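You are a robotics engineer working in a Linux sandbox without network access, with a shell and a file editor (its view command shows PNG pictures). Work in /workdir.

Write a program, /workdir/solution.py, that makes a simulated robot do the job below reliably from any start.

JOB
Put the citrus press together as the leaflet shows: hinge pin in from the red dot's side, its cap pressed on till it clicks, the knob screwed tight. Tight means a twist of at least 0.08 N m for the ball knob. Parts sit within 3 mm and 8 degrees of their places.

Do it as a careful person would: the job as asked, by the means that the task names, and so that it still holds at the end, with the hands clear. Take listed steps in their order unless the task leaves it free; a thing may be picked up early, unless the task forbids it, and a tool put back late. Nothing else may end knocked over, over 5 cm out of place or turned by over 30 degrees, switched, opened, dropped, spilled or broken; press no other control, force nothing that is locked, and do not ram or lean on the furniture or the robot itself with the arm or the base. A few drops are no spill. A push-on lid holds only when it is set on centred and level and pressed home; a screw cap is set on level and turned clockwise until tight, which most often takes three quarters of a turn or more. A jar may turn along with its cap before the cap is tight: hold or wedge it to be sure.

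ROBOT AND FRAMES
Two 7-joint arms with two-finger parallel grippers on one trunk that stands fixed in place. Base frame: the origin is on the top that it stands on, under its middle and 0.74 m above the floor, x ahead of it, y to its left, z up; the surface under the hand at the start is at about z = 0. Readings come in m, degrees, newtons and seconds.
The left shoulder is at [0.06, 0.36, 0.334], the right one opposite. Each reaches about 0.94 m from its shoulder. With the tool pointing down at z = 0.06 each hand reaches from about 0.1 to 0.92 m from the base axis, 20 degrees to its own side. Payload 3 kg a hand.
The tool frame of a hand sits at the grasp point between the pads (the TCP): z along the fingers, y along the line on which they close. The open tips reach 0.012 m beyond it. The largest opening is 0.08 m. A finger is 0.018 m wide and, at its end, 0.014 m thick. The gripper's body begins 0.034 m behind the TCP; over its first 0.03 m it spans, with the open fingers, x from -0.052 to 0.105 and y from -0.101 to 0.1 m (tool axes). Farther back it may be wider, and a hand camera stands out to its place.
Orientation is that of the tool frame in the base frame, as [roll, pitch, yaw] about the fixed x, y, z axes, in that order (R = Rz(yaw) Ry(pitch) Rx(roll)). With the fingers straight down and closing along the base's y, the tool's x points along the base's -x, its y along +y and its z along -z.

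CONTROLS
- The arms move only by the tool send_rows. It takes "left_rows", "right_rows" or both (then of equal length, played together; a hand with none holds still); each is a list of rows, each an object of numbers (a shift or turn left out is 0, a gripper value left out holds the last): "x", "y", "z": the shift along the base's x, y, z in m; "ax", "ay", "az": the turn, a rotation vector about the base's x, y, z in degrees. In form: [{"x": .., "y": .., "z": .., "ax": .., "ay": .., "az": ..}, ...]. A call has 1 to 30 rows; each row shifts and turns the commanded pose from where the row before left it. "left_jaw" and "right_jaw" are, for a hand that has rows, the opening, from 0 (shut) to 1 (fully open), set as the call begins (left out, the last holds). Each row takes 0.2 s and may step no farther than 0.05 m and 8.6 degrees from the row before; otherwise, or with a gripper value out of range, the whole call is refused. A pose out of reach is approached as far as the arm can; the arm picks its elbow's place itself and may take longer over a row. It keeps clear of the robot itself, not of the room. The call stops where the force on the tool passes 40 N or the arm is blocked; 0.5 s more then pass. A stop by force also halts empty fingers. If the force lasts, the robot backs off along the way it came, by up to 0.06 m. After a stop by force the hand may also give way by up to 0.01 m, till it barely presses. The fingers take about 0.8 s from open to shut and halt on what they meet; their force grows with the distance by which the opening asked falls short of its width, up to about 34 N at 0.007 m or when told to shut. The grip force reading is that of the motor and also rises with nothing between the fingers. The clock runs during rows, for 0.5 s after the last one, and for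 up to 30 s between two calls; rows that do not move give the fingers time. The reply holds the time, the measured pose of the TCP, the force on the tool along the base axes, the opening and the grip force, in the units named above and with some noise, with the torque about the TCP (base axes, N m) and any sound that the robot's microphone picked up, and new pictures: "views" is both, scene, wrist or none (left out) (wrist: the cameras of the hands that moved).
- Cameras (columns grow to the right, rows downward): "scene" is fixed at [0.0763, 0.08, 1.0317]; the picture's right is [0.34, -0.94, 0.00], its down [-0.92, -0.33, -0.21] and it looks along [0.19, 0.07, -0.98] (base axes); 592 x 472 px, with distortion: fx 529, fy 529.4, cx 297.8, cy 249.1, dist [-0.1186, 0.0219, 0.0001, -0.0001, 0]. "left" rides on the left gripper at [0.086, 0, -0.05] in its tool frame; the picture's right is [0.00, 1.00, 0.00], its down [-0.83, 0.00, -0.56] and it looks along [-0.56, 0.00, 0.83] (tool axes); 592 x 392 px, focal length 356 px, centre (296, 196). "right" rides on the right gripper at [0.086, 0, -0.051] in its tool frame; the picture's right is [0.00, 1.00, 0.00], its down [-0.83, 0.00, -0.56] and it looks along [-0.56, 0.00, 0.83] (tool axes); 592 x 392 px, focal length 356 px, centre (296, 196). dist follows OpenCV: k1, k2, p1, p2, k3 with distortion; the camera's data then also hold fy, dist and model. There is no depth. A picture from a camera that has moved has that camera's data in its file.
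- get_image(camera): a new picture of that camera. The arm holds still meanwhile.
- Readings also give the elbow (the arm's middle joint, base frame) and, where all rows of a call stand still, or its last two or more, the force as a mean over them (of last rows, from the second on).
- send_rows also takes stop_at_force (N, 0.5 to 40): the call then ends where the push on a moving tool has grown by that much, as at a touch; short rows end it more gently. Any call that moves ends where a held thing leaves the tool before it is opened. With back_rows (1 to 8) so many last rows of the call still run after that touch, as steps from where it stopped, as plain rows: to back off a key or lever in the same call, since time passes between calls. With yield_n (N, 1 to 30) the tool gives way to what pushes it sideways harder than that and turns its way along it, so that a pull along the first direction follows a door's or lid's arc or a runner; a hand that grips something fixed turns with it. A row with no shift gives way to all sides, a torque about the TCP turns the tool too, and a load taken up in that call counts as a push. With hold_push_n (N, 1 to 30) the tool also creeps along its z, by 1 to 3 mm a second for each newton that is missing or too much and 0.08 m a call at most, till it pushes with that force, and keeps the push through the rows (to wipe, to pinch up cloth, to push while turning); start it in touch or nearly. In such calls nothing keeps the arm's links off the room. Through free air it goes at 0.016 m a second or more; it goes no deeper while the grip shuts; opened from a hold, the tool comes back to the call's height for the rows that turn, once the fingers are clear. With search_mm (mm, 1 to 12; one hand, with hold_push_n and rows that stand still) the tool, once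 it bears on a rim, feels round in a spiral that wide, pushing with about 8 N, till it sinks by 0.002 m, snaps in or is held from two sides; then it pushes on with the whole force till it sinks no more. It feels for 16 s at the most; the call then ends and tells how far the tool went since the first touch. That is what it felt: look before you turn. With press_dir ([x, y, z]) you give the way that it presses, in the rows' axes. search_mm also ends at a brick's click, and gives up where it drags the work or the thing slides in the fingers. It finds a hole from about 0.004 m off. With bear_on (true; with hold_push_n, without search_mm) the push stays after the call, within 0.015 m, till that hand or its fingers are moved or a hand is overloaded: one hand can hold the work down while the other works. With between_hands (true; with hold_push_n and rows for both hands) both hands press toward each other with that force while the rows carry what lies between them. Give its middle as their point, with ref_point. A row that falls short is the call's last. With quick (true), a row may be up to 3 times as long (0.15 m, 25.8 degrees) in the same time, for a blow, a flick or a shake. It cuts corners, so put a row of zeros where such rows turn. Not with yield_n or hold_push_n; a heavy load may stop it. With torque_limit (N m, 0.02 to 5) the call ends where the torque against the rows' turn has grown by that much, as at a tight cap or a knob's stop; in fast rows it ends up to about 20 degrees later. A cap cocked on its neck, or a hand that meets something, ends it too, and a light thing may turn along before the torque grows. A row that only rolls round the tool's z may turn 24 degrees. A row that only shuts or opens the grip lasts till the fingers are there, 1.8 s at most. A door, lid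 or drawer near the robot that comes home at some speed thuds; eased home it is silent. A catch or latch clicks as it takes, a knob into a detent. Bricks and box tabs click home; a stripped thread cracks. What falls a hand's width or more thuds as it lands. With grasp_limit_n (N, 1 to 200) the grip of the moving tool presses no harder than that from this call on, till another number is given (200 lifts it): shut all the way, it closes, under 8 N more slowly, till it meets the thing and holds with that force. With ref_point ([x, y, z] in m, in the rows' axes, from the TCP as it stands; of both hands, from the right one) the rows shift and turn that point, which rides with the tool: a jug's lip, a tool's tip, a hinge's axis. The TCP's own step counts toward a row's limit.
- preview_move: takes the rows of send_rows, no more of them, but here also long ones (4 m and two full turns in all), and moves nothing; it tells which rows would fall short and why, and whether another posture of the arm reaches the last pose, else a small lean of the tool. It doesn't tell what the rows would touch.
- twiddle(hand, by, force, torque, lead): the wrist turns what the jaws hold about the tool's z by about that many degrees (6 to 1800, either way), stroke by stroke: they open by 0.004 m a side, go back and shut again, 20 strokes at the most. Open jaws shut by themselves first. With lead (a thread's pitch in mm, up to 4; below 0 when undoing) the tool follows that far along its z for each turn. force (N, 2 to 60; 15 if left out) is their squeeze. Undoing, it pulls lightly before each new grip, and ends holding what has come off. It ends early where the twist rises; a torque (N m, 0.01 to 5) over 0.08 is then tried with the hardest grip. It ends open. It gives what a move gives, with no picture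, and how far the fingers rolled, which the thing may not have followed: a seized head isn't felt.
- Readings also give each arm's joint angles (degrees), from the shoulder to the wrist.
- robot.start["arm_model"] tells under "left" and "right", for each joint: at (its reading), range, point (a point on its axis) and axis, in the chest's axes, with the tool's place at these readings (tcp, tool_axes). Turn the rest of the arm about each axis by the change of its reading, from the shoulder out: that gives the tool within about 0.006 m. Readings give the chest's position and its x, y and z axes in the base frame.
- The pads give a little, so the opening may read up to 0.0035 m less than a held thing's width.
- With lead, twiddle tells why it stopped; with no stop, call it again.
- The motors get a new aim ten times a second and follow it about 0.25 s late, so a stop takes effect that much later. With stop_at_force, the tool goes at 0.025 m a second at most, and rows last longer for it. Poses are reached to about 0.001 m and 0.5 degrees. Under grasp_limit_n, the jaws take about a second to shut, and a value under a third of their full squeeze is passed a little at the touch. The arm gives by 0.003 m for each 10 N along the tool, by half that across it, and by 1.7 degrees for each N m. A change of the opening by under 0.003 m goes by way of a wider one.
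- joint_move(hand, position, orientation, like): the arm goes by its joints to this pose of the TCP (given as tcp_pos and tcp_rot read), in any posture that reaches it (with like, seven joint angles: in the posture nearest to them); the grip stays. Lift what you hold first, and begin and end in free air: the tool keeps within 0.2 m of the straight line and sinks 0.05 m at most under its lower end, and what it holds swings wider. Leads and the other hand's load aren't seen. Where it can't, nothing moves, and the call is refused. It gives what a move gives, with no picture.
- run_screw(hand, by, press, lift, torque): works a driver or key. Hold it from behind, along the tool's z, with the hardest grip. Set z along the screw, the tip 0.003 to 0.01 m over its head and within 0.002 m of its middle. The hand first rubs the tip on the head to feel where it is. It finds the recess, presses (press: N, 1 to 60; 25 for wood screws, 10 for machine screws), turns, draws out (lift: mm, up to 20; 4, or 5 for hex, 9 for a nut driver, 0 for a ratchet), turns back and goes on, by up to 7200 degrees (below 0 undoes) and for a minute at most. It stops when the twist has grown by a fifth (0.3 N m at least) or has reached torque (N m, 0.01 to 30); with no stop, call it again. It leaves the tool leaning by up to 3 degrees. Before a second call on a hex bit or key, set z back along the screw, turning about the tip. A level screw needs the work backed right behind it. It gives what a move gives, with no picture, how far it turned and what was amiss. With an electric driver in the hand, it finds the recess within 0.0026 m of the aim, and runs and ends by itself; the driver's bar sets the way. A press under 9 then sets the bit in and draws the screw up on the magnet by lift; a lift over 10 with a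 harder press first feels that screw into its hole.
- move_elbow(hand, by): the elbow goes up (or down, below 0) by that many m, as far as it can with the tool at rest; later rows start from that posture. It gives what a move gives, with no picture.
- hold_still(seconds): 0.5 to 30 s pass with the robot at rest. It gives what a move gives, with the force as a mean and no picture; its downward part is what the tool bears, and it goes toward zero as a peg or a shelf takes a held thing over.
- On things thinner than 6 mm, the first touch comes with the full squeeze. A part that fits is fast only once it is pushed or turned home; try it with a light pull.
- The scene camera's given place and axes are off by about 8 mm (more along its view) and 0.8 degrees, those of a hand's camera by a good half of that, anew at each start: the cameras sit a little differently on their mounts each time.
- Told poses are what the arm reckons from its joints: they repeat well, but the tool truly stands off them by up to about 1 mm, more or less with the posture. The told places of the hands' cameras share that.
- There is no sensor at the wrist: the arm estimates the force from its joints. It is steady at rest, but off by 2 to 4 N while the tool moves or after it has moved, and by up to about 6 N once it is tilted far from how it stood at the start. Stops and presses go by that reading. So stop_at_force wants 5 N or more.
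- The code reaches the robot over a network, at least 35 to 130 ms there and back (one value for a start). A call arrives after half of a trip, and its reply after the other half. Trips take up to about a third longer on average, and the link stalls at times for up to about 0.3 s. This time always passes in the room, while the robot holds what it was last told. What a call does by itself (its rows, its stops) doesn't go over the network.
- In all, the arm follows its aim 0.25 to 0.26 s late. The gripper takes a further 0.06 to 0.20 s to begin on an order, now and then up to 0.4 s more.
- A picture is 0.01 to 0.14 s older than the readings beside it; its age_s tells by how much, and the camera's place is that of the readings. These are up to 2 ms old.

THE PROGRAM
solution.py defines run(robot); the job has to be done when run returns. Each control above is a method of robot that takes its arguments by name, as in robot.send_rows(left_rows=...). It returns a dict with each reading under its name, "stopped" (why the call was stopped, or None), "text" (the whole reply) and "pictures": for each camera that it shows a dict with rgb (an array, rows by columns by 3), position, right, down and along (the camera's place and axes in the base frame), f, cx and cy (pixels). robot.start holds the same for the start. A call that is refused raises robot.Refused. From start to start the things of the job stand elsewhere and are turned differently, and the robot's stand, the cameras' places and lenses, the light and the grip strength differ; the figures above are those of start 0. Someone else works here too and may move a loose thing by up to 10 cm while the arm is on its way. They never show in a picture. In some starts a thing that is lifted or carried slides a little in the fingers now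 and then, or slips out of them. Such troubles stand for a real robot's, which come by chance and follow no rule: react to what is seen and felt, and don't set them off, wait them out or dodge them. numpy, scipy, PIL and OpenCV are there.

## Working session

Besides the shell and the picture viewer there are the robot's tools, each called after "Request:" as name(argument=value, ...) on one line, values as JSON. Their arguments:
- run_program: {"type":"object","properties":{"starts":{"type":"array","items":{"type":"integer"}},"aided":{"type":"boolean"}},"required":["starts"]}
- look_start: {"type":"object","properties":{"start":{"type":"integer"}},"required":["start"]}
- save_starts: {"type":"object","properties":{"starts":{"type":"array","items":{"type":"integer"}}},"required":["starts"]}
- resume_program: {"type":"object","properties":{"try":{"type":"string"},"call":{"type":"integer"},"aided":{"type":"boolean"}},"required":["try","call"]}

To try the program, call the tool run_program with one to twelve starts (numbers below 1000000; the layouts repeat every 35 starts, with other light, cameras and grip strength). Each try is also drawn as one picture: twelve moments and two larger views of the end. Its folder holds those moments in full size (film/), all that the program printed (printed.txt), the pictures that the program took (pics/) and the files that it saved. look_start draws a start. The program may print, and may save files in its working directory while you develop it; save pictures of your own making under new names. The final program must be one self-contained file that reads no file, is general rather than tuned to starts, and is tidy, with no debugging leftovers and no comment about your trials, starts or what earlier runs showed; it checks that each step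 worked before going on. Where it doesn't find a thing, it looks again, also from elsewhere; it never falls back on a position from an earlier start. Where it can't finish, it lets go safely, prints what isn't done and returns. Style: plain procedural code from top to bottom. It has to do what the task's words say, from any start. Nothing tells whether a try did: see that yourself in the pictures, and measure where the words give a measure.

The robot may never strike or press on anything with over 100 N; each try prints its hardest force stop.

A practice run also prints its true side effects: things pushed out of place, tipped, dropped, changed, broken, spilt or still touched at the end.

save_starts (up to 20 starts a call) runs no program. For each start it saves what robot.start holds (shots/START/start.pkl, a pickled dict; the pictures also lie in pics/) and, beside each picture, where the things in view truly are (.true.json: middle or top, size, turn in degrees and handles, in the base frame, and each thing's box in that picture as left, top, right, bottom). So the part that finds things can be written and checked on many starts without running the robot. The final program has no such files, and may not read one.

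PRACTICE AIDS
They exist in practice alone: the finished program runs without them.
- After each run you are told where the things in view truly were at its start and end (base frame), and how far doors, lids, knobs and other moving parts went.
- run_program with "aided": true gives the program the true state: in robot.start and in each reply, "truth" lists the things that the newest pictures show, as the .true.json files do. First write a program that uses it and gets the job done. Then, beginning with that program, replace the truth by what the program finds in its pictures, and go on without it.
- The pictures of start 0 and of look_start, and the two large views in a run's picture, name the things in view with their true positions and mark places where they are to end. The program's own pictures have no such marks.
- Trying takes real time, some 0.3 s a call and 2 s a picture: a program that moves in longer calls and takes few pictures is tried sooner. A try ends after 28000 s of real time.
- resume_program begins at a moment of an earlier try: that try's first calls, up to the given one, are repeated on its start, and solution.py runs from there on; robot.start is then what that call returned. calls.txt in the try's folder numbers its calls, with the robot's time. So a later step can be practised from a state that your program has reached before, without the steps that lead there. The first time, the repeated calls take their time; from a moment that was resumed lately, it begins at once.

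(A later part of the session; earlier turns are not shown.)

View /workdir/dev/m1.png

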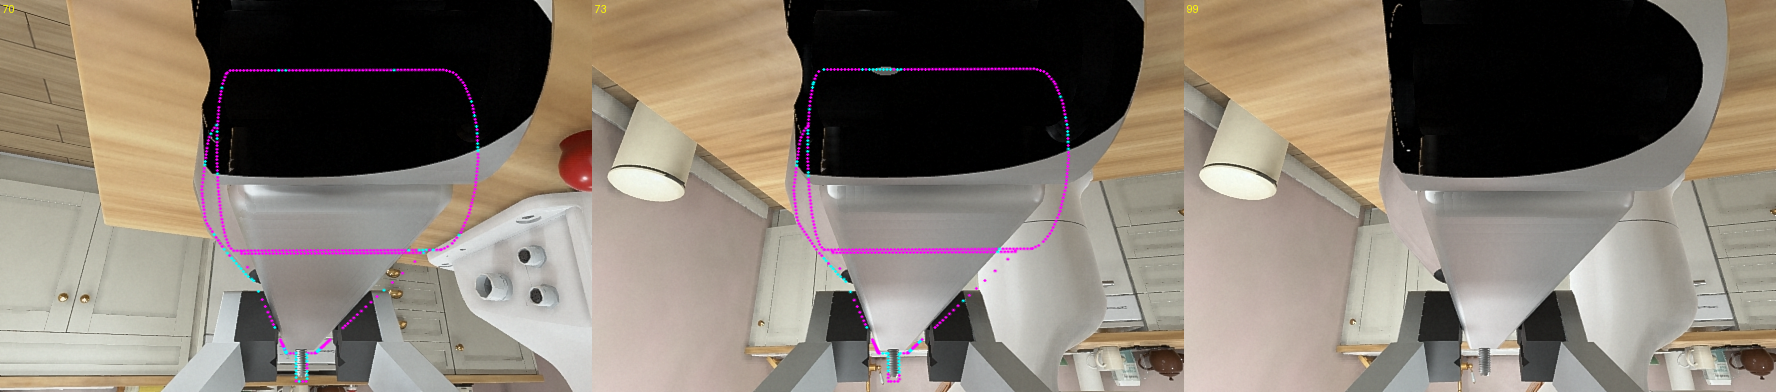

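```bash
cd /workdir/dev; wc -l src/*; cat src/a_head.py src/b_shapes.py src/c_kin.py
```

```text
   70 src/a_head.py
  114 src/b_shapes.py
   84 src/c_kin.py
  230 src/d_plan.py
  239 src/e_grasps.py
  154 src/f_move.py
  187 src/g_fit.py
  112 src/h_see.py
  306 src/i_find.py
  231 src/j_steps.py
   71 src/z_run.py
 1798 total
"""Puts the citrus press together: cup, funnel, reamer, lever, hinge pin, pin cap, ball knob.

Lengths are in mm and angles in degrees; a pose is a 4 x 4 matrix. The stand's frame has x toward
the red dot, y toward the column and z up.
"""
import cv2
import numpy as np
from scipy.spatial.transform import Rotation

job = {}


class Trouble(Exception):
    """A step did not go as it should."""


# ---------------------------------------------------------------- poses

def pose(position=(0, 0, 0), axes=np.eye(3)):
    T = np.eye(4)
    T[:3, :3], T[:3, 3] = axes, position
    return T


def shift(x=0, y=0, z=0):
    return pose((x, y, z))


def spin(x=0, y=0, z=0):
    return pose(axes=Rotation.from_rotvec([x, y, z], degrees=True).as_matrix())


def flat(x, y, yaw=0, z=0):
    return shift(x, y, z) @ spin(z=yaw)


def inv(T):
    return pose(-T[:3, 3] @ T[:3, :3], T[:3, :3].T)


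def apply(T, points):
    return np.asarray(points, float) @ T[:3, :3].T + T[:3, 3]


def yaw_of(T):
    return np.degrees(np.arctan2(T[1, 0], T[0, 0]))


def lean_of(T):
    return np.degrees(np.arccos(np.clip(T[2, 2], -1, 1)))


def difference(A, B):
    """Shift and rotation vector, in the outer frame, that lead from A to B."""
    return B[:3, 3] - A[:3, 3], Rotation.from_matrix(B[:3, :3] @ A[:3, :3].T).as_rotvec(degrees=True)


def apart(A, B):
    return [np.linalg.norm(v) for v in difference(A, B)]


def between(A, B, share):
    step, turn = difference(A, B)
    return pose(A[:3, 3] + share * step, spin(*share * turn)[:3, :3] @ A[:3, :3])


def tool(position, heading=0, tilt=0):
    """Fingers down, camera toward the heading; a tilt leans the hand away from the camera's side."""
    return pose(position) @ spin(z=heading) @ spin(y=-tilt) @ spin(x=180)


# ---------------------------------------------------------------- shapes of the parts, for the cameras

ALONG_X = (2, 0, 1)
ALONG_Y = (1, 2, 0)


def skin(rings):
    rings = np.array(rings, float)
    m, n = rings.shape[:2]
    a, b = [g.ravel() for g in np.meshgrid(np.arange(m - 1) * n, np.arange(n), indexing="ij")]
    c = (b + 1) % n
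    faces = [np.column_stack([a + b, a + c, a + n + c]), np.column_stack([a + b, a + n + c, a + n + b])]
    return rings.reshape(-1, 3), np.vstack(faces)


def lathe(profile, sides=48, at=(0, 0, 0), axes=(0, 1, 2)):
    t = np.arange(sides) * 2 * np.pi / sides
    circle = np.column_stack([np.cos(t), np.sin(t)])
    points, faces = skin([level(circle * max(r, 0.01), z) for r, z in profile])
    return points[:, axes] + at, faces


def disc(radius, at, axes=(0, 1, 2)):
    return lathe([(0, -0.02), (radius, 0), (0, 0.02)], 24, at, axes)


def level(polygon, z):
    return np.column_stack([polygon, np.full(len(polygon), z)])


def prism(polygon, low, high, axes=(0, 1, 2)):
    polygon = np.array(polygon, float)
    core = polygon * 0.001 + polygon.mean(0) * 0.999
    points, faces = skin([level(core, low), level(polygon, low), level(polygon, high), level(core, high)])
    return points[:, axes], faces


def block(x0, x1, y0, y1, z0, z1):
    return prism([(x0, y0), (x1, y0), (x1, y1), (x0, y1)], z0, z1)


def rounded(x0, x1, y0, y1, radii):
    corners = []
    for i, (x, y, sx, sy) in enumerate([(x1, y1, 1, 1), (x0, y1, -1, 1), (x0, y0, -1, -1), (x1, y0, 1, -1)]):
        r = radii[i]
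        t = (i + np.linspace(0, 1, 5 if r else 1)) * np.pi / 2
        corners.append(np.column_stack([x + r * (np.cos(t) - sx), y + r * (np.sin(t) - sy)]))
    return np.vstack(corners)


def mesh(*pieces):
    """Joins pieces, and lists the edges that can show in a picture with the two faces at each."""
    points = np.vstack([p for p, _ in pieces])
    firsts = np.cumsum([0] + [len(p) for p, _ in pieces])
    faces = np.vstack([f + first for (_, f), first in zip(pieces, firsts)])
    normals = np.cross(points[faces[:, 1]] - points[faces[:, 0]], points[faces[:, 2]] - points[faces[:, 0]])
    normals /= np.linalg.norm(normals, axis=1, keepdims=True) + 1e-30
    edges = np.sort(np.vstack([faces[:, [0, 1]], faces[:, [1, 2]], faces[:, [2, 0]]]), 1)
    order = np.lexsort(edges.T)
    edges, owner = edges[order], order % len(faces)
    k = np.flatnonzero((edges[1:] == edges[:-1]).all(1))
    edges, sides = edges[k], np.column_stack([owner[k], owner[k + 1]])
    bend = (normals[sides[:, 0]] * normals[sides[:, 1]]).sum(1)
    keep = (bend < 0.9999) & (np.linalg.norm(points[edges[:, 0]] - points[edges[:, 1]], axis=1) > 0.2)
    return dict(points=points, faces=faces, normals=normals, edges=edges[keep], sides=sides[keep],
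                crease=bend[keep] < 0.8)


RING_Y, HINGE_Y, HINGE_Z, CHEEK_X = -16, 52, 149.2, 16.5
EYE_Y, EYE_Z, DOME_Y, STUD_Y = 88.1, 42.9, 20.4, -82.9
CHEEK = rounded(40, 64, 138, 160.2, [8.5, 4.3, 0, 0])
BALL = [(13.6 * np.cos(t), 15.9 + 13.6 * np.sin(t)) for t in np.radians(np.linspace(-34, 90, 11))]
PAD = rounded(-5.2, 12.2, -8.7, 8.7, [4.3, 0, 0, 4.3])
MESH = {
    "stand": mesh(prism(rounded(-54.9, 54.9, -75.9, 75.9, [27.8] * 4), 3.4, 9.7),
                  prism(rounded(-16.4, 16.4, 40.1, 64, [1.8] * 4), 12, 140.5),
                  prism(CHEEK, 8.55, CHEEK_X, ALONG_X), prism(CHEEK, -CHEEK_X, -8.55, ALONG_X),
                  lathe([(32.2, 92.2), (40, 92.2), (40, 99.5), (33.2, 99.5), (32.2, 98.5), (32.2, 92.21)],
                        at=(0, RING_Y, 0)),
                  block(-11.8, 11.8, 23, 41, 89.1, 98.7),
                  *[disc(r, (x, HINGE_Y, HINGE_Z), ALONG_X) for r, x in [(4.2, 16.53), (4.2, -8.52), (3.3, -16.53)]],
                  disc(5.4, (36, 52, 12.2)), disc(5.5, (16.8, 52, 128.5), ALONG_X)),
    "cup": mesh(lathe([(0, 0), (25.8, 0), (28, 61.8), (25, 61.8), (22.9, 3.9), (0, 3.9)])),
    "funnel": mesh(lathe([(12.8, 0), (14, 0), (31.8, 9.8), (31.8, 18), (38, 18), (38, 32), (35.2, 32), (35.2, 21),
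                          (29, 21), (29, 12.2), (12.81, 0.5), (12.8, 0.01)]),
                   block(37.5, 63.8, -6.9, 6.9, 22, 30.8)),
    "reamer": mesh(lathe([(0, 0), (34.6, 0), (34.6, 2.8), (20, 2.8), (20, 10), (18.8, 17), (15.1, 24), (9.2, 30),
                          (3.7, 34), (0, 36)])),
    "lever": mesh(block(-7.75, 7.75, -94, 83.4, 36.8, 49),
                  lathe([(0, -7.95), (7, -7.95), (7, 7.95), (0, 7.95)], 24, (0, EYE_Y, EYE_Z), ALONG_X),
                  lathe([(0, 0), (29, 0), (29, 14), (27.5, 21), (22.4, 28), (16, 35), (13, 37)], at=(0, DOME_Y, 0)),
                  lathe([(2.7, 49), (2.7, 62), (0, 62)], 16, (0, STUD_Y, 0))),
    "pin": mesh(lathe([(0, -26.9), (1.8, -26.9), (3, -25.2), (3, 15), (7.85, 15), (7.85, 25.4), (7.65, 26.2),
                       (7.05, 26.8), (6.25, 27), (0, 27)], 32, axes=ALONG_X)),
    "cap": mesh(lathe([(0, -6.9), (6.1, -6.9), (7, -6.66), (7.66, -6), (7.9, -5.1), (7.9, 7), (4.15, 7), (3.1, 6),
                       (3.1, -2), (0, -2)], 32, axes=ALONG_X)),
    "knob": mesh(lathe([(0, 0), (9.3, 0), (9.3, 5.8)] + BALL, 32)),
    "rest": mesh(block(-55, 55, -25, 25, 0, 8)),
    "pad": mesh(prism(PAD, 0, 9.4, ALONG_Y)),
    "finger": mesh(block(-10, 10, -0.5, 15.5, -6.5, 12.5),
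                   prism([(-0.5, -6.5), (9, -24), (28, -24), (15.5, -2)], -10.5, 10.5, ALONG_X),
                   block(-11.5, 11.5, 9, 28, -40, -24)),
}
PLACE = {
    "cup": flat(0, RING_Y, 0, 12.1),
    "funnel": flat(0, RING_Y, 180, 81.8),
    "reamer": flat(0, RING_Y, 0, 102.8),
    "lever": shift(0, HINGE_Y - EYE_Y, HINGE_Z - EYE_Z),
    "pin": shift(CHEEK_X - 15, HINGE_Y, HINGE_Z),
    "cap": shift(-CHEEK_X - 7.3, HINGE_Y, HINGE_Z),
    "knob": shift(0, HINGE_Y - EYE_Y + STUD_Y, HINGE_Z + 6),
}


# ---------------------------------------------------------------- the arms

SIDE = {"left": 1, "right": -1}
OTHER = {"left": "right", "right": "left"}
LINKS = [(0, 333, 0), (0, 0, -90), (0, 316, 90), (82.5, 0, 90), (-82.5, 384, -90), (0, 0, 90), (88, 0, 90)]
WRIST_TO_TCP = 207
LOW = np.array([-164, -99, -164, 6, -164, -33, -209.0])
HIGH = np.array([164, 99, 164, 174, 164, 179, 119.0])
PARK = {"left": np.array([-78, -5, 0, 108, 0, 77, 0.0]), "right": np.array([-35, -22, 0, 122, 0, 80, 0.0])}
# Balls that cover the right arm, whose mirror image the left one is: joint frame, middle in that frame, radius.
ARM_BALLS = [(0, (0, -30, -85), 62), (1, (0, 0, 62), 68), (1, (0, 0, -62), 68), (1, (0, -85, 30), 62),
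             (2, (0, 0, -210), 62), (2, (0, 0, -140), 60), (2, (0, 0, -70), 62), (3, (0, 0, 55), 62),
             (3, (0, 0, -55), 62), (3, (-60, 70, 0), 58), (4, (0, 0, -270), 60), (4, (0, 10, -210), 58),
             (4, (0, 70, -140), 42), (4, (0, 85, -70), 42), (4, (0, 75, 0), 52), (5, (0, 0, 0), 56),
             (5, (45, 0, 0), 48), (6, (0, 0, -35), 50), (6, (0, 0, 20), 48)]
UPPER, LOWER = slice(0, 7), slice(12, None)
BALL_RADII = np.array([r for _, _, r in ARM_BALLS])


def turns(axis, angles):
    """Rotation matrices about the axis with that number; the angles are in radians."""
    i, j = (axis + 1) % 3, (axis + 2) % 3
    M = np.zeros(np.shape(angles) + (3, 3))
    M[..., axis, axis] = 1
    M[..., i, i] = M[..., j, j] = np.cos(angles)
    M[..., j, i] = np.sin(angles)
    M[..., i, j] = -M[..., j, i]
    return M


def joint_frames(hand, joints):
    """Origins and axes of the seven joints and of the tool, for each row of joint readings."""
    joints, s = np.atleast_2d(joints), -SIDE[hand]
    q = np.radians(joints * [s, 1, s, -1, s, -1, s] + [0, 0, 0, 0, 0, 180, 180])
    axes, origin, frames = np.tile(np.eye(3), (len(q), 1, 1)), np.array([60, -360 * s, 1.0]), []
    for i, (a, d, twist) in enumerate(LINKS):
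        origin = origin + a * axes[:, :, 0]
        axes = axes @ turns(0, np.radians(twist))
        origin = origin + d * axes[:, :, 2]
        axes = axes @ turns(2, q[:, i])
        frames.append((origin, axes))
    return frames + [(origin + WRIST_TO_TCP * axes[:, :, 2], axes)]


def tool_poses(hand, joints):
    return [pose(p, axes) for p, axes in zip(*joint_frames(hand, joints)[-1])]


def arm_balls(hand, joints):
    frames = joint_frames("right", joints)
    balls = np.stack([frames[i][0] + frames[i][1] @ np.array(p, float) for i, p, _ in ARM_BALLS], 1)
    return balls * [1, -SIDE[hand], 1]


def postures(hand, T):
    """All joint readings that reach a tool pose, with the last joint in steps of 3 degrees."""
    s, last = -SIDE[hand], np.arange(-207, 118, 3.0)
    R6 = T[:3, :3] @ turns(2, -np.radians(s * last + 180)) @ turns(0, -np.pi / 2)
    reach = np.array([60, -360 * s, 334]) - (T[:3, 3] - WRIST_TO_TCP * T[:3, 2] - 88 * R6[:, :, 0])
    upper, lower = np.hypot(82.5, 316), np.hypot(82.5, 384)
    bend = ((reach ** 2).sum(1) - upper ** 2 - lower ** 2) / (2 * upper * lower)
    q4 = -np.arccos(np.clip(bend, -1, 1)) - np.arctan2(82.5, 316) - np.arctan2(82.5, 384)
    v4 = np.array([82.5, -384, 0]) + turns(2, -q4) @ np.array([-82.5, -316, 0])
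    v6 = np.einsum("nji,nj->ni", R6, reach)
    swing = v4[:, 1] / np.hypot(v6[:, 0], v6[:, 1])
    possible, found = (abs(bend) < 1) & (abs(swing) < 1), []
    for wrist in (1, -1):
        q6 = np.arctan2(v6[:, 0], v6[:, 1]) + wrist * np.arccos(np.clip(swing, -1, 1))
        w = np.einsum("nij,nj->ni", turns(2, q6), v6)
        q5 = np.arctan2(v4[:, 0], v4[:, 2]) - np.arctan2(w[:, 0], w[:, 2])
        R3 = R6 @ turns(2, -q6) @ turns(1, -q5) @ turns(2, -q4) @ turns(0, -np.pi / 2)
        for e in (1, -1):
            q1, q3 = np.arctan2(e * R3[:, 1, 2], e * R3[:, 0, 2]), np.arctan2(e * R3[:, 2, 1], -e * R3[:, 2, 0])
            q2 = e * np.arccos(np.clip(R3[:, 2, 2], -1, 1))
            joints = (np.degrees(np.column_stack([s * q1, q2, s * q3, -q4, s * q5, np.pi - q6])) + 180) % 360 - 180
            joints = np.column_stack([joints, last])
            found.append(joints[possible & (joint_margin(joints) > 2)])
    return np.vstack(found)


def joint_margin(joints):
    return np.minimum(np.minimum(joints - LOW, HIGH - joints).min(-1), joints[..., 3] - 36)
```

```bash
cd /workdir/dev; cat src/d_plan.py
```

```text
# ---------------------------------------------------------------- room for the hand and the arm

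def box(x0, x1, y0, y1, z0, z1):
    return (shift((x0 + x1) / 2, (y0 + y1) / 2, (z0 + z1) / 2),
            np.array([x1 - x0, y1 - y0, z1 - z0]) / 2, None)


def tube(x, y, inner, outer, z0, z1):
    return shift(x, y, (z0 + z1) / 2), np.array([outer, outer, (z1 - z0) / 2]), inner


def ball(middle, radius):
    return shift(*middle), np.full(3, radius), -1


def placed(T, solids):
    return [(T @ middle, half, inner) for middle, half, inner in solids]


LEAFLET_SLOPE, LEAFLET_LENGTH = 60, 305
HULL = {
    "stand": [box(-55, 55, -76, 76, 0, 11), box(-17, 17, 39, 64, 0, 160), tube(0, RING_Y, 32, 40, 91, 100),
              box(-11, 11, 22, 40, 88, 99)],
    "cup": [tube(0, 0, 0, 28, 0, 62)],
    "funnel": [tube(0, 0, 0, 38, 0, 32), box(36, 64, -7, 7, 22, 31)],
    "reamer": [tube(0, 0, 0, 35, 0, 3), tube(0, 0, 0, 20, 0, 24), tube(0, 0, 0, 12, 0, 36)],
    "lever": [box(-8, 8, -95, 95, 36, 50), tube(0, DOME_Y, 0, 28, 0, 30), tube(0, STUD_Y, 0, 3, 40, 62)],
    "pin": [box(-27, 15, -3, 3, -3, 3), box(15, 27, -8, 8, -8, 8)],
    "cap": [box(-7, 7, -8, 8, -8, 8)],
    "knob": [tube(0, 0, 0, 14, 0, 30)],
    "rest": [box(-55, 55, -25, 25, 0, 7)],
}
TABLE = box(-400, 900, -1200, 1200, -400, 0)
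WALL = box(215, 400, -1200, 1200, 0, 1200)
MAST = [tube(0, 0, 0, 52, 0, 120), box(-140, 74, -30, 30, 95, 150), box(-400, 22, -22, 22, 0, 1200)]
BODY = [box(-20, 20, -102, 102, -103, -34), box(-53, -20, -18, 18, -80, -39),
        *placed(shift(92, 0, -64) @ spin(y=-34), [box(-14, 14, -14, 14, -14, 14)]),
        *placed(shift(30, 0, -95) @ spin(y=-24), [box(0, 55, -4, 4, -4, 4)]),
        tube(0, 0, 0, 45, -165, -105), box(-8, 8, -104, 104, -126, -103),
        *[placed(spin(z=turn), [box(40, 88, -22, 22, -146, -108)])[0] for turn in (135, -135)]]
HAND = BODY + [box(-10, 10, -45, 45, -34, 12)]


def arm_foot(hand):
    y = 360 * SIDE[hand]
    return [tube(60, y, 0, 68, 0, 330), box(-100, 60, y - 98, y + 98, 0, 120), tube(60, y, 0, 98, 0, 25)]


def arm_hull(hand, joints):
    balls = [ball(middle, radius + 22) for middle, radius in zip(arm_balls(hand, joints)[0], BALL_RADII)]
    return arm_foot(hand) + balls + placed(tool_poses(hand, joints)[0], HAND)


def leaflet_hull(T):
    """A leaflet on its easel with the wall behind it. Its frame lies in the middle of its lower edge."""
    board = placed(spin(y=-LEAFLET_SLOPE), [box(0, LEAFLET_LENGTH, -212, 212, -70, 2)])
    return placed(T, board + [box(100, 230, -212, 212, 0, 150)]) + placed(shift(T[0, 3]), [WALL])


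def obstacles(without=()):
    solids = [TABLE] + MAST + job["boards"] + job["clutter"]
    for name, T in job["at"].items():
        if name not in without:
            solids += placed(T, HULL[name])
    return solids


def clearance(points, solids, enough=60):
    """Distance of each point from the nearest solid, as far as it is under `enough`."""
    flat_points = points.reshape(-1, 3)
    least = np.full(len(flat_points), float(enough))
    low, high = flat_points.min(0) - enough, flat_points.max(0) + enough
    for T, half, inner in solids:
        span = abs(T[:3, :3]) @ half
        if (T[:3, 3] + span < low).any() or (T[:3, 3] - span > high).any():
            continue
        x, y, z = abs((flat_points - T[:3, 3]) @ T[:3, :3]).T
        if inner == -1:
            least = np.minimum(least, np.maximum(np.sqrt(x * x + y * y + z * z) - half[0], -1))
            continue
        if inner is None:
            a, b = x - half[0], y - half[1]
        else:
            r = np.hypot(x, y)
            a, b = r - half[0], inner - r if inner else -1 - r
        c = z - half[2]
        outside = np.sqrt(np.maximum(a, 0) ** 2 + np.maximum(b, 0) ** 2 + np.maximum(c, 0) ** 2)
        least = np.minimum(least, np.where(outside > 0, outside, -1))
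    return least.reshape(points.shape[:-1])


def cloud(solids, spacing=9):
    """Points on the outside of solids."""
    points = []
    for T, half, inner in solids:
        grid = np.stack(np.meshgrid(*[np.linspace(-1, 1, int(2 * h / spacing) + 2) for h in half]), -1).reshape(-1, 3)
        grid = grid[abs(grid).max(1) == 1]
        if inner is not None:
            grid[:, :2] *= (abs(grid[:, :2]).max(1) / (np.hypot(grid[:, 0], grid[:, 1]) + 1e-9))[:, None]
        points.append(apply(T, grid * half))
    return np.vstack(points)


FINGER = cloud([box(-9, 9, 0, 14, -6, 12), box(-9, 9, 6, 17, -13, -6), box(-9, 9, 9, 21, -21, -13),
                box(-10, 10, 11, 26, -34, -23)], 7)
GRIPPER = np.vstack([cloud(BODY[:4], 11), cloud(BODY[4:], 20)])


def finger_points(gap):
    finger = FINGER + [0, gap / 2, 0]
    return np.vstack([finger, finger * [1, -1, 1]])


def hand_points(gap):
    return np.vstack([finger_points(gap), GRIPPER])


def room_along(path, points, solids, enough=30):
    poses = path[:1]
    for A, B in zip(path, path[1:]):
        n = int(max(apart(A, B)[0] / 20, apart(A, B)[1] / 8)) + 1
        poses += [between(A, B, (i + 1) / n) for i in range(n)]
    return clearance(np.stack([apply(T, points) for T in poses]), solids, enough).min()


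def arm_room(hand, joints, solids):
    """How far each posture keeps the arm from the solids, from itself and from the postures that have failed."""
    balls, (origin, axes) = arm_balls(hand, joints), joint_frames(hand, joints)[-1]
    folded = np.linalg.norm(balls[:, LOWER, None] - balls[:, None, UPPER], axis=3) - BALL_RADII[LOWER, None]
    rooms = [clearance(balls[:, 4:], solids, 130) - BALL_RADII[4:],
             clearance(balls[:, LOWER], arm_foot(hand), 130) - BALL_RADII[LOWER] - 10,
             clearance((balls[:, UPPER] - origin[:, None]) @ axes, HAND, 150) - BALL_RADII[UPPER] - 17,
             folded.min(1) - BALL_RADII[UPPER] - 10]
    rooms += [abs(joints - failed).max(1, keepdims=True) - 6 for failed in job["shunned"][hand]]
    return np.hstack(rooms).min(1)


def squeeze_cost(room, least, ample):
    """Nothing for ample room, more and more toward the least room that will do, endless under it."""
    return np.where(room < least, np.inf, np.maximum((ample - room) / (ample - least), 0) ** 2)


def posture_cost(hand, joints, solids):
    elbow_height = joint_frames(hand, joints)[3][0][:, 2]
    return (4 * squeeze_cost(joint_margin(joints), 4, 20) + 3 * squeeze_cost(arm_room(hand, joints, solids), 8, 50)
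            + (660 - elbow_height) / 250 + (joints[:, 2] / 130) ** 2 + (joints[:, 4] / 150) ** 2)


def follow(hand, path, solids, bound=np.inf):
    """Cost of the arm's best way along tool poses, and its postures at the first and the last of them."""
    first = joints = postures(hand, path[0])[::2]
    cost = posture_cost(hand, joints, solids) if len(joints) else np.zeros(0)
    for T in path[1:]:
        options, good = postures(hand, T), cost < bound
        if not len(options) or not good.any():
            return np.inf, None, None
        first, joints, cost = first[good], joints[good], cost[good]
        nearest = options[((joints[:, None] - options) ** 2).sum(2).argmin(1)]
        jump, joints = abs(nearest - joints).max(1), nearest
        cost = np.maximum(cost, posture_cost(hand, joints, solids) + 3 * squeeze_cost(60 - jump, 15, 35))
    return (cost.min(), first[cost.argmin()], joints[cost.argmin()]) if len(first) else (np.inf, None, None)


def hand_cost(option, gap, without):
    path, fingers = option["path"], finger_points(gap)
    if min(apply(T, fingers)[:, 2].min() for T in path) < -1.5:
        return np.inf
    cost = 4 * squeeze_cost(room_along(path, GRIPPER, obstacles(without)), 2, 16)
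    if cost < np.inf:
        cost += 2 * squeeze_cost(room_along(path, fingers, obstacles(without)[1:]), 2, 12)
    if cost < np.inf and "load" in option:
        cost += 2 * squeeze_cost(room_along(path, option["load"], obstacles(without + job["mounted"])[1:]), 3, 16)
    return cost


def choose(hand, options, gap, without, bound=np.inf, other_posture=None):
    """The cheapest option. Each has a `path` of tool poses and a `cost`, and may name a `load` of points."""
    idle = arm_hull(OTHER[hand], PARK[OTHER[hand]] if other_posture is None else other_posture)
    solids, points, best = obstacles(without) + idle, hand_points(gap), None
    for option in options:
        if "hand_cost" not in option and option["cost"] < bound:
            option["hand_cost"] = hand_cost(option, gap, without)
    for option in sorted(options, key=lambda o: o["cost"] + o.get("hand_cost", np.inf)):
        cost = option["cost"] + option.get("hand_cost", np.inf)
        if cost + 0.5 >= bound:
            break
        cost += 3 * squeeze_cost(room_along(option["path"], points, idle + arm_foot(hand), 50), 8, 45)
        if cost < bound:
            arm_cost, first, last = follow(hand, option["path"], solids, bound - cost)
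            if cost + arm_cost < bound:
                bound = cost + arm_cost
                best = dict(option, cost=bound, joints=first, last_joints=last, hand=hand)
    return best


def route(hand, start, goal, points, solids):
    """Postures that lead from one to another with the arm, and the points that ride on the tool, in free air."""
    def room(joints):
        origin, axes = joint_frames(hand, joints)[-1]
        riding = origin[:, None] + points @ axes.transpose(0, 2, 1)
        own = np.linalg.norm(riding[:, ::3, None] - arm_balls(hand, joints)[:, None, UPPER], axis=3) - BALL_RADII[UPPER]
        return np.min([clearance(riding, solids + arm_foot(hand), 40).min(1), own.min((1, 2)),
                       arm_room(hand, joints, solids) + 22], 0)

    ends = np.array([start, goal])
    room_at_ends = room(ends)

    def free(a, b):
        steps = np.linspace(a, b, int(abs((b - a) * [1, 1, 1, 1, 0.6, 0.6, 0.3]).max() / 2.5) + 2)
        need = np.minimum(35, (room_at_ends - 4 + 0.5 * abs(steps[:, None] - ends).max(2)).min(1))
        return all((room(steps[i::4]) >= need[i::4]).all() for i in (2, 0, 1, 3) if len(steps) > i)

    if free(start, goal):
        return [start, goal]
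    chance, ways = np.random.default_rng(0), ([[start]], [[goal]])
    for attempt in range(500):
        side = attempt % 2
        way = ways[side][chance.integers(len(ways[side])) if attempt > 40 else 0]
        spread = min(5 + attempt / 2, 40)
        step = chance.normal(0, spread, 7) - [0, 12 + spread / 2, 0, 0, 0, 0, 0]
        via = way[-1] + step + chance.uniform(0, 0.3) * (ends[1 - side] - way[-1])
        if joint_margin(via) < 6 or not free(way[-1], via):
            continue
        ways[side].append(way + [via])
        for other in sorted(ways[1 - side], key=lambda w: abs(w[-1] - via).sum())[:3]:
            if free(via, other[-1]):
                whole = way + [via] + other[::-1]
                return whole[::-1] if side else whole
    raise Trouble("no free way for the %s arm" % hand)
```

```bash
cd /workdir/dev; cat src/e_grasps.py
```

```text
# ---------------------------------------------------------------- how each part is taken and put

CAMERA = pose((86, 0, -50.3), np.column_stack([(0, 1, 0), (-0.827, 0, -0.562), (-0.562, 0, 0.827)]))
CAMERA[:3, :3] = Rotation.from_matrix(CAMERA[:3, :3]).as_matrix()
ROUND = ("cup", "reamer", "knob")
MIDDLE = {"stand": (0, 0, 70), "cup": (0, 0, 35), "funnel": (10, 0, 22), "reamer": (0, 0, 10), "lever": (0, 0, 45),
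          "pin": (0, 0, 0), "cap": (0, 0, 0), "knob": (0, 0, 15)}
# The width that the fingers take hold of, and their opening before and after.
WIDTH = {"cup": 55, "funnel": 14, "reamer": 39, "lever": 15.6, "pin": 16, "cap": 15.6, "knob": 27}
OPENING = {"cup": 74, "funnel": 34, "reamer": 58, "lever": 36, "pin": 30, "cap": 30, "knob": 46}
# The way by which a part leaves its place, in the stand's frame, and how far it goes till it is free.
WAY_OUT = {"cup": (0, 0, 6), "funnel": (0, 0, 19), "reamer": (0, 0, 11), "lever": (0, 0, 17.5),
           "pin": (42, 0, 0), "cap": (-9, 0, 0), "knob": (0, 0, 13)}
# How each part can lie on the table; it is set down in the first of these poses.
LYING = {"stand": [shift()], "cup": [shift()], "funnel": [shift()], "reamer": [shift()],
         "lever": [shift()], "knob": [shift()], "pin": [shift(z=6) @ spin(y=-6.9)], "cap": [shift(z=7.9)]}


def on_rest(name):
    return name in ("pin", "cap") and name not in job["mounted"] and job["at"][name][2, 3] > 15


def grasps(name, to_mount=True):
    """Tool poses in the part's frame, with what each is worth less than the best."""
    if name == "cup" and to_mount:
        return [(tool((-9, 0, 34), 0, 60), 0), (tool((-8, 0, 36), 0, 66), 0.3)]
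    if name == "cap" and not to_mount and on_rest(name):
        return [(tool((0, 0, 8.3), heading), 0) for heading in (0, 180)]
    if name == "knob" and to_mount:
        return [(tool((0, 0, 18)), 0)]
    found = []
    for tilt in (0, 15, 30, 45) if name in ROUND else (0, 15, 30, 45, -15, -30):
        reach = 9 + 0.115 * abs(tilt)
        sag = 8.5 * np.cos(np.radians(tilt)) + 5.5 * np.sin(np.radians(abs(tilt))) - 8.5
        where = {"cup": (0, 0, 52), "funnel": (42 + reach, 0, 29), "reamer": (0, 0, 24), "lever": (0, 14, 50),
                 "pin": (16 + reach, 0, 5.2), "cap": (5 - reach, 0, 5.2), "knob": (0, 0, 18)}[name]
        heading = {"funnel": 180, "lever": 90, "pin": 180}.get(name, 0)
        cost = abs(tilt - 15 * (name in ("lever", "pin"))) / (15 if name == "cap" else 40)
        found.append((shift(z=sag) @ tool(where, heading, tilt), cost))
        if name not in ROUND and not to_mount:
            found.append((shift(z=sag) @ tool(where, heading + 180, -tilt), cost + 0.5))
    return found


def raised(T, by):
    return shift(z=by) @ T


def looking_at(T, point, distance, lowest):
    """A tool pose turned like T whose camera has the point in the middle, with the whole hand above `lowest`."""
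    T, camera = pose(axes=T[:3, :3]), pose(axes=T[:3, :3]) @ CAMERA
    T[:3, 3] = point - camera[:3, 3] - distance * camera[:3, 2]
    return raised(T, max(0, lowest - apply(T, hand_points(0))[:, 2].min()))


def ways_to_take(name, T, grasp):
    """Paths to a part that stands on the table: a look, a pose over it and the grasp."""
    turns, options = [(np.eye(4), 0)], []
    if name in ROUND:
        turns = [(spin(z=turn), 0) for turn in range(0, 360, 15)]
    elif name == "pin" and on_rest(name):
        turns += [(spin(x=roll), 0.5) for roll in (-14, 14)]
    for turn, cost in turns:
        G = T @ turn @ grasp
        look = looking_at(G, apply(T, MIDDLE[name]), 210 if name == "lever" else 160, 80)
        options.append(dict(cost=cost, turn=turn, path=[look, raised(G, 55), G]))
    return options


def ways_to_set_down(name, spots, grasp):
    options = []
    for spot in spots:
        for goal in [spot @ spin(z=turn) for turn in (range(0, 360, 15) if name in ROUND else [0])]:
            G = goal @ grasp
            options.append(dict(cost=0, goal=goal, path=[raised(G, 110), raised(G, 55), G],
                                load=apply(inv(grasp), cloud(HULL[name]))))
    return options


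def ways_to_mount(name, grasp):
    """Paths that bring a held part to its place. `way` and `goal` are the part's poses in the stand's frame."""
    S, options = job["at"]["stand"], []
    out = np.array(WAY_OUT[name], float)
    if name == "cup":
        turns = [(spin(z=90 + side), entry) for side in range(-90, 91, 10) for entry in (-20, 0, 20)
                 if abs(side + entry) <= 90]
    elif name in ROUND:
        turns = [(spin(z=turn), 0) for turn in range(0, 360, 15)]
    elif name in ("pin", "cap"):
        turns = [(spin(x=roll), roll / 2) for roll in range(-90, 91, 15)]
    else:
        turns = [(np.eye(4), 0)]
    for turn, slant in turns:
        goal = PLACE[name] @ turn
        if name == "cup":
            back = (goal @ spin(z=slant))[:3, 0]
            lean = goal @ shift(-26.5) @ spin(y=-6) @ shift(26.5) @ inv(goal)
            way = [shift(*-70 * back + (0, 0, 75)) @ lean, shift(*-70 * back + out) @ lean, shift(*out) @ lean,
                   shift(z=1)]
        elif name in ("pin", "cap"):
            outside = out + np.sign(out) * 12
            way = [shift(*outside + 55 * turn[:3, 2]), shift(*outside), shift(*np.sign(out) * 3)]
        else:
            way = [shift(z=max(55, 185 - goal[2, 3])), shift(*out), shift(z=7)]
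        way = [step @ goal for step in way]
        path = [S @ step @ grasp for step in way]
        if name in ("pin", "cap", "knob"):
            path.insert(0, looking_at(path[-1], apply(S @ goal, (0, 0, -15)), 190, 100))
        else:
            path.insert(0, S @ shift(0, -75 * (name == "funnel"), 100 if name == "cup" else 20) @ way[0] @ grasp)
        if name == "knob":
            path += [path[-1] @ spin(z=-angle) for angle in (30, 60, 90)]
        options.append(dict(cost=abs(slant) / 50, goal=goal, way=way, path=path,
                            load=apply(inv(grasp), cloud(HULL[name]))))
    return options


def ways_to_push():
    """Paths by which shut fingers come to push on the head of the pin."""
    head, options = job["at"]["stand"] @ PLACE["pin"] @ shift(27), []
    for roll in range(-90, 91, 30):
        for heading, tilt in [(0, -20), (0, -45), (0, -70), (0, -90), (180, 45), (180, 70), (180, 90)]:
            G = head @ spin(x=roll) @ tool((0, 0, 0), heading, tilt)
            push = -head[:3, 0] @ G[:3, :3]
            G = G @ shift(*-4.3 * push - (4.4 * np.sign(round(push[0], 3)), 0, 7.9))
            path = [shift(*30 * head[:3, 0]) @ G @ shift(z=-55), shift(*14 * head[:3, 0]) @ G, G]
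            options.append(dict(cost=abs(roll) / 200, path=path))
    return options


def choose_pair(hand, puts, without, bound):
    """The cheapest way to put the cap on while the other hand pushes on the pin."""
    pushes, best = ways_to_push(), None
    puts = filter(None, [choose(hand, [put], WIDTH["cap"], without, bound) for put in puts])
    for put in sorted(puts, key=lambda put: put["cost"]):
        push = choose(OTHER[hand], pushes, 0, without + ["pin"], bound - put["cost"], put["last_joints"])
        if push:
            bound = put["cost"] + push["cost"]
            best = dict(put, cost=bound, push=push)
    return best


def choose_put(hand, name, puts, mounts, without, bound=np.inf):
    if name == "cap" and mounts:
        return choose_pair(hand, puts, without, bound)
    return choose(hand, puts, WIDTH[name] + 8, without + ["funnel"] * (name == "reamer" and mounts), bound)


def plan_transfer(name, sources, spots=None, without=()):
    """The best hand and grasp to take a part at one of the sources and to mount it, or to set it on a spot."""
    best, bound, without = None, np.inf, [name, *without]
    for grasp, cost in grasps(name, not spots):
        takes = [dict(way, source=T) for T in sources for way in ways_to_take(name, T, grasp)]
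        puts = ways_to_set_down(name, spots, grasp) if spots else ways_to_mount(name, grasp)
        for hand in SIDE:
            take = choose(hand, takes, OPENING[name], without, bound - cost)
            if not take:
                continue
            put = choose_put(hand, name, puts, not spots, without, bound - cost - take["cost"])
            if put:
                bound = cost + take["cost"] + put["cost"]
                best = dict(name=name, hand=hand, grasp=grasp, take=take, put=put, cost=bound, mounts=not spots)
    return best


def free_spots(name, avoid=()):
    """Lists of poses in which a part could be set down on bare table, the best places first."""
    grid = np.stack(np.meshgrid(np.arange(75, 500, 15), np.arange(-360, 740, 15), [10]), -1).reshape(-1, 3)
    inside = np.minimum(grid[:, 1] - job["table"][0], job["table"][1] - grid[:, 1])
    solids = obstacles([name])[1:] + arm_foot("left") + arm_foot("right") + list(avoid)
    room = np.minimum(clearance(grid, solids, 130), inside - 20) - abs(cloud(HULL[name])[:, :2]).max()
    worth = np.where(room > 12, room - 0.15 * np.linalg.norm(grid - job["at"][name][:3, 3], axis=1), -999)
    while worth.max() > -999:
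        spot = grid[worth.argmax()]
        worth[np.linalg.norm(grid - spot, axis=1) < 75] = -999
        yield [flat(*spot[:2], yaw) @ LYING[name][0] for yaw in range(0, 1 if name in ROUND else 360, 30)]


def plan_detour(name, without=()):
    """A way to set a part down elsewhere, so that it can be mounted from there. The cost is that of the mounting."""
    best = None
    for tries, poses in enumerate(free_spots(name)):
        if tries > (2 if best else 9):
            break
        for _ in range(3):
            second = plan_transfer(name, poses, None, without)
            if not second or best and second["cost"] > best["cost"] - 0.5:
                break
            first = plan_transfer(name, [job["at"][name]], [second["take"]["source"]], without)
            if first:
                best = dict(first, cost=second["cost"])
                break
            poses = [T for T in poses if T is not second["take"]["source"]]
    return best


def plan_clearing(name):
    """A way to move a loose part off that keeps the hand from mounting this one."""
    others = [other for other in PLACE if other != name and other not in job["mounted"]]
    others.sort(key=lambda other: min(apart(job["at"][other], job["at"][end])[0] for end in (name, "stand")))
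    for count in range(1, len(others) + 1):
        for blockers in [[others[count - 1]], others[:count]][:count]:
            plan = plan_transfer(name, [job["at"][name]], None, blockers) or plan_detour(name, blockers)
            if plan:
                needed = [solid for T in plan["take"]["path"] + plan["put"]["path"] for solid in placed(T, BODY)]
                needed += placed(job["at"]["stand"], [tube(0, 0, 0, 170, 0, 50)])
                for spots in free_spots(blockers[-1], needed):
                    clearing = plan_transfer(blockers[-1], [job["at"][blockers[-1]]], spots)
                    if clearing:
                        return clearing
    return None


def plan_next(name):
    """The next transfer on the way to mounting a part."""
    direct = None if name == "cap" and on_rest(name) else plan_transfer(name, [job["at"][name]])
    if direct and (direct["cost"] < 9 or name in job["set down"]):
        return direct
    detour = plan_detour(name)
    if direct and (not detour or detour["cost"] > direct["cost"] - 3):
        return direct
    plan = detour or plan_clearing(name)
    if not plan:
        raise Trouble("the hands find no room to mount the %s" % name)
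    return plan


def plan_put(name, mounts):
    """A new way for a part that is in the fingers already: to its place if it can, or else to a free spot."""
    hand, grasp = job["holder"], inv(job["in_hand"])
    put = choose_put(hand, name, ways_to_mount(name, grasp), True, [name]) if mounts else None
    if put:
        return dict(name=name, hand=hand, put=put, mounts=True)
    for spots in free_spots(name):
        put = choose_put(hand, name, ways_to_set_down(name, spots, grasp), False, [name])
        if put:
            return dict(name=name, hand=hand, put=put, mounts=False)
    raise Trouble("there is no place to put the %s" % name)
```

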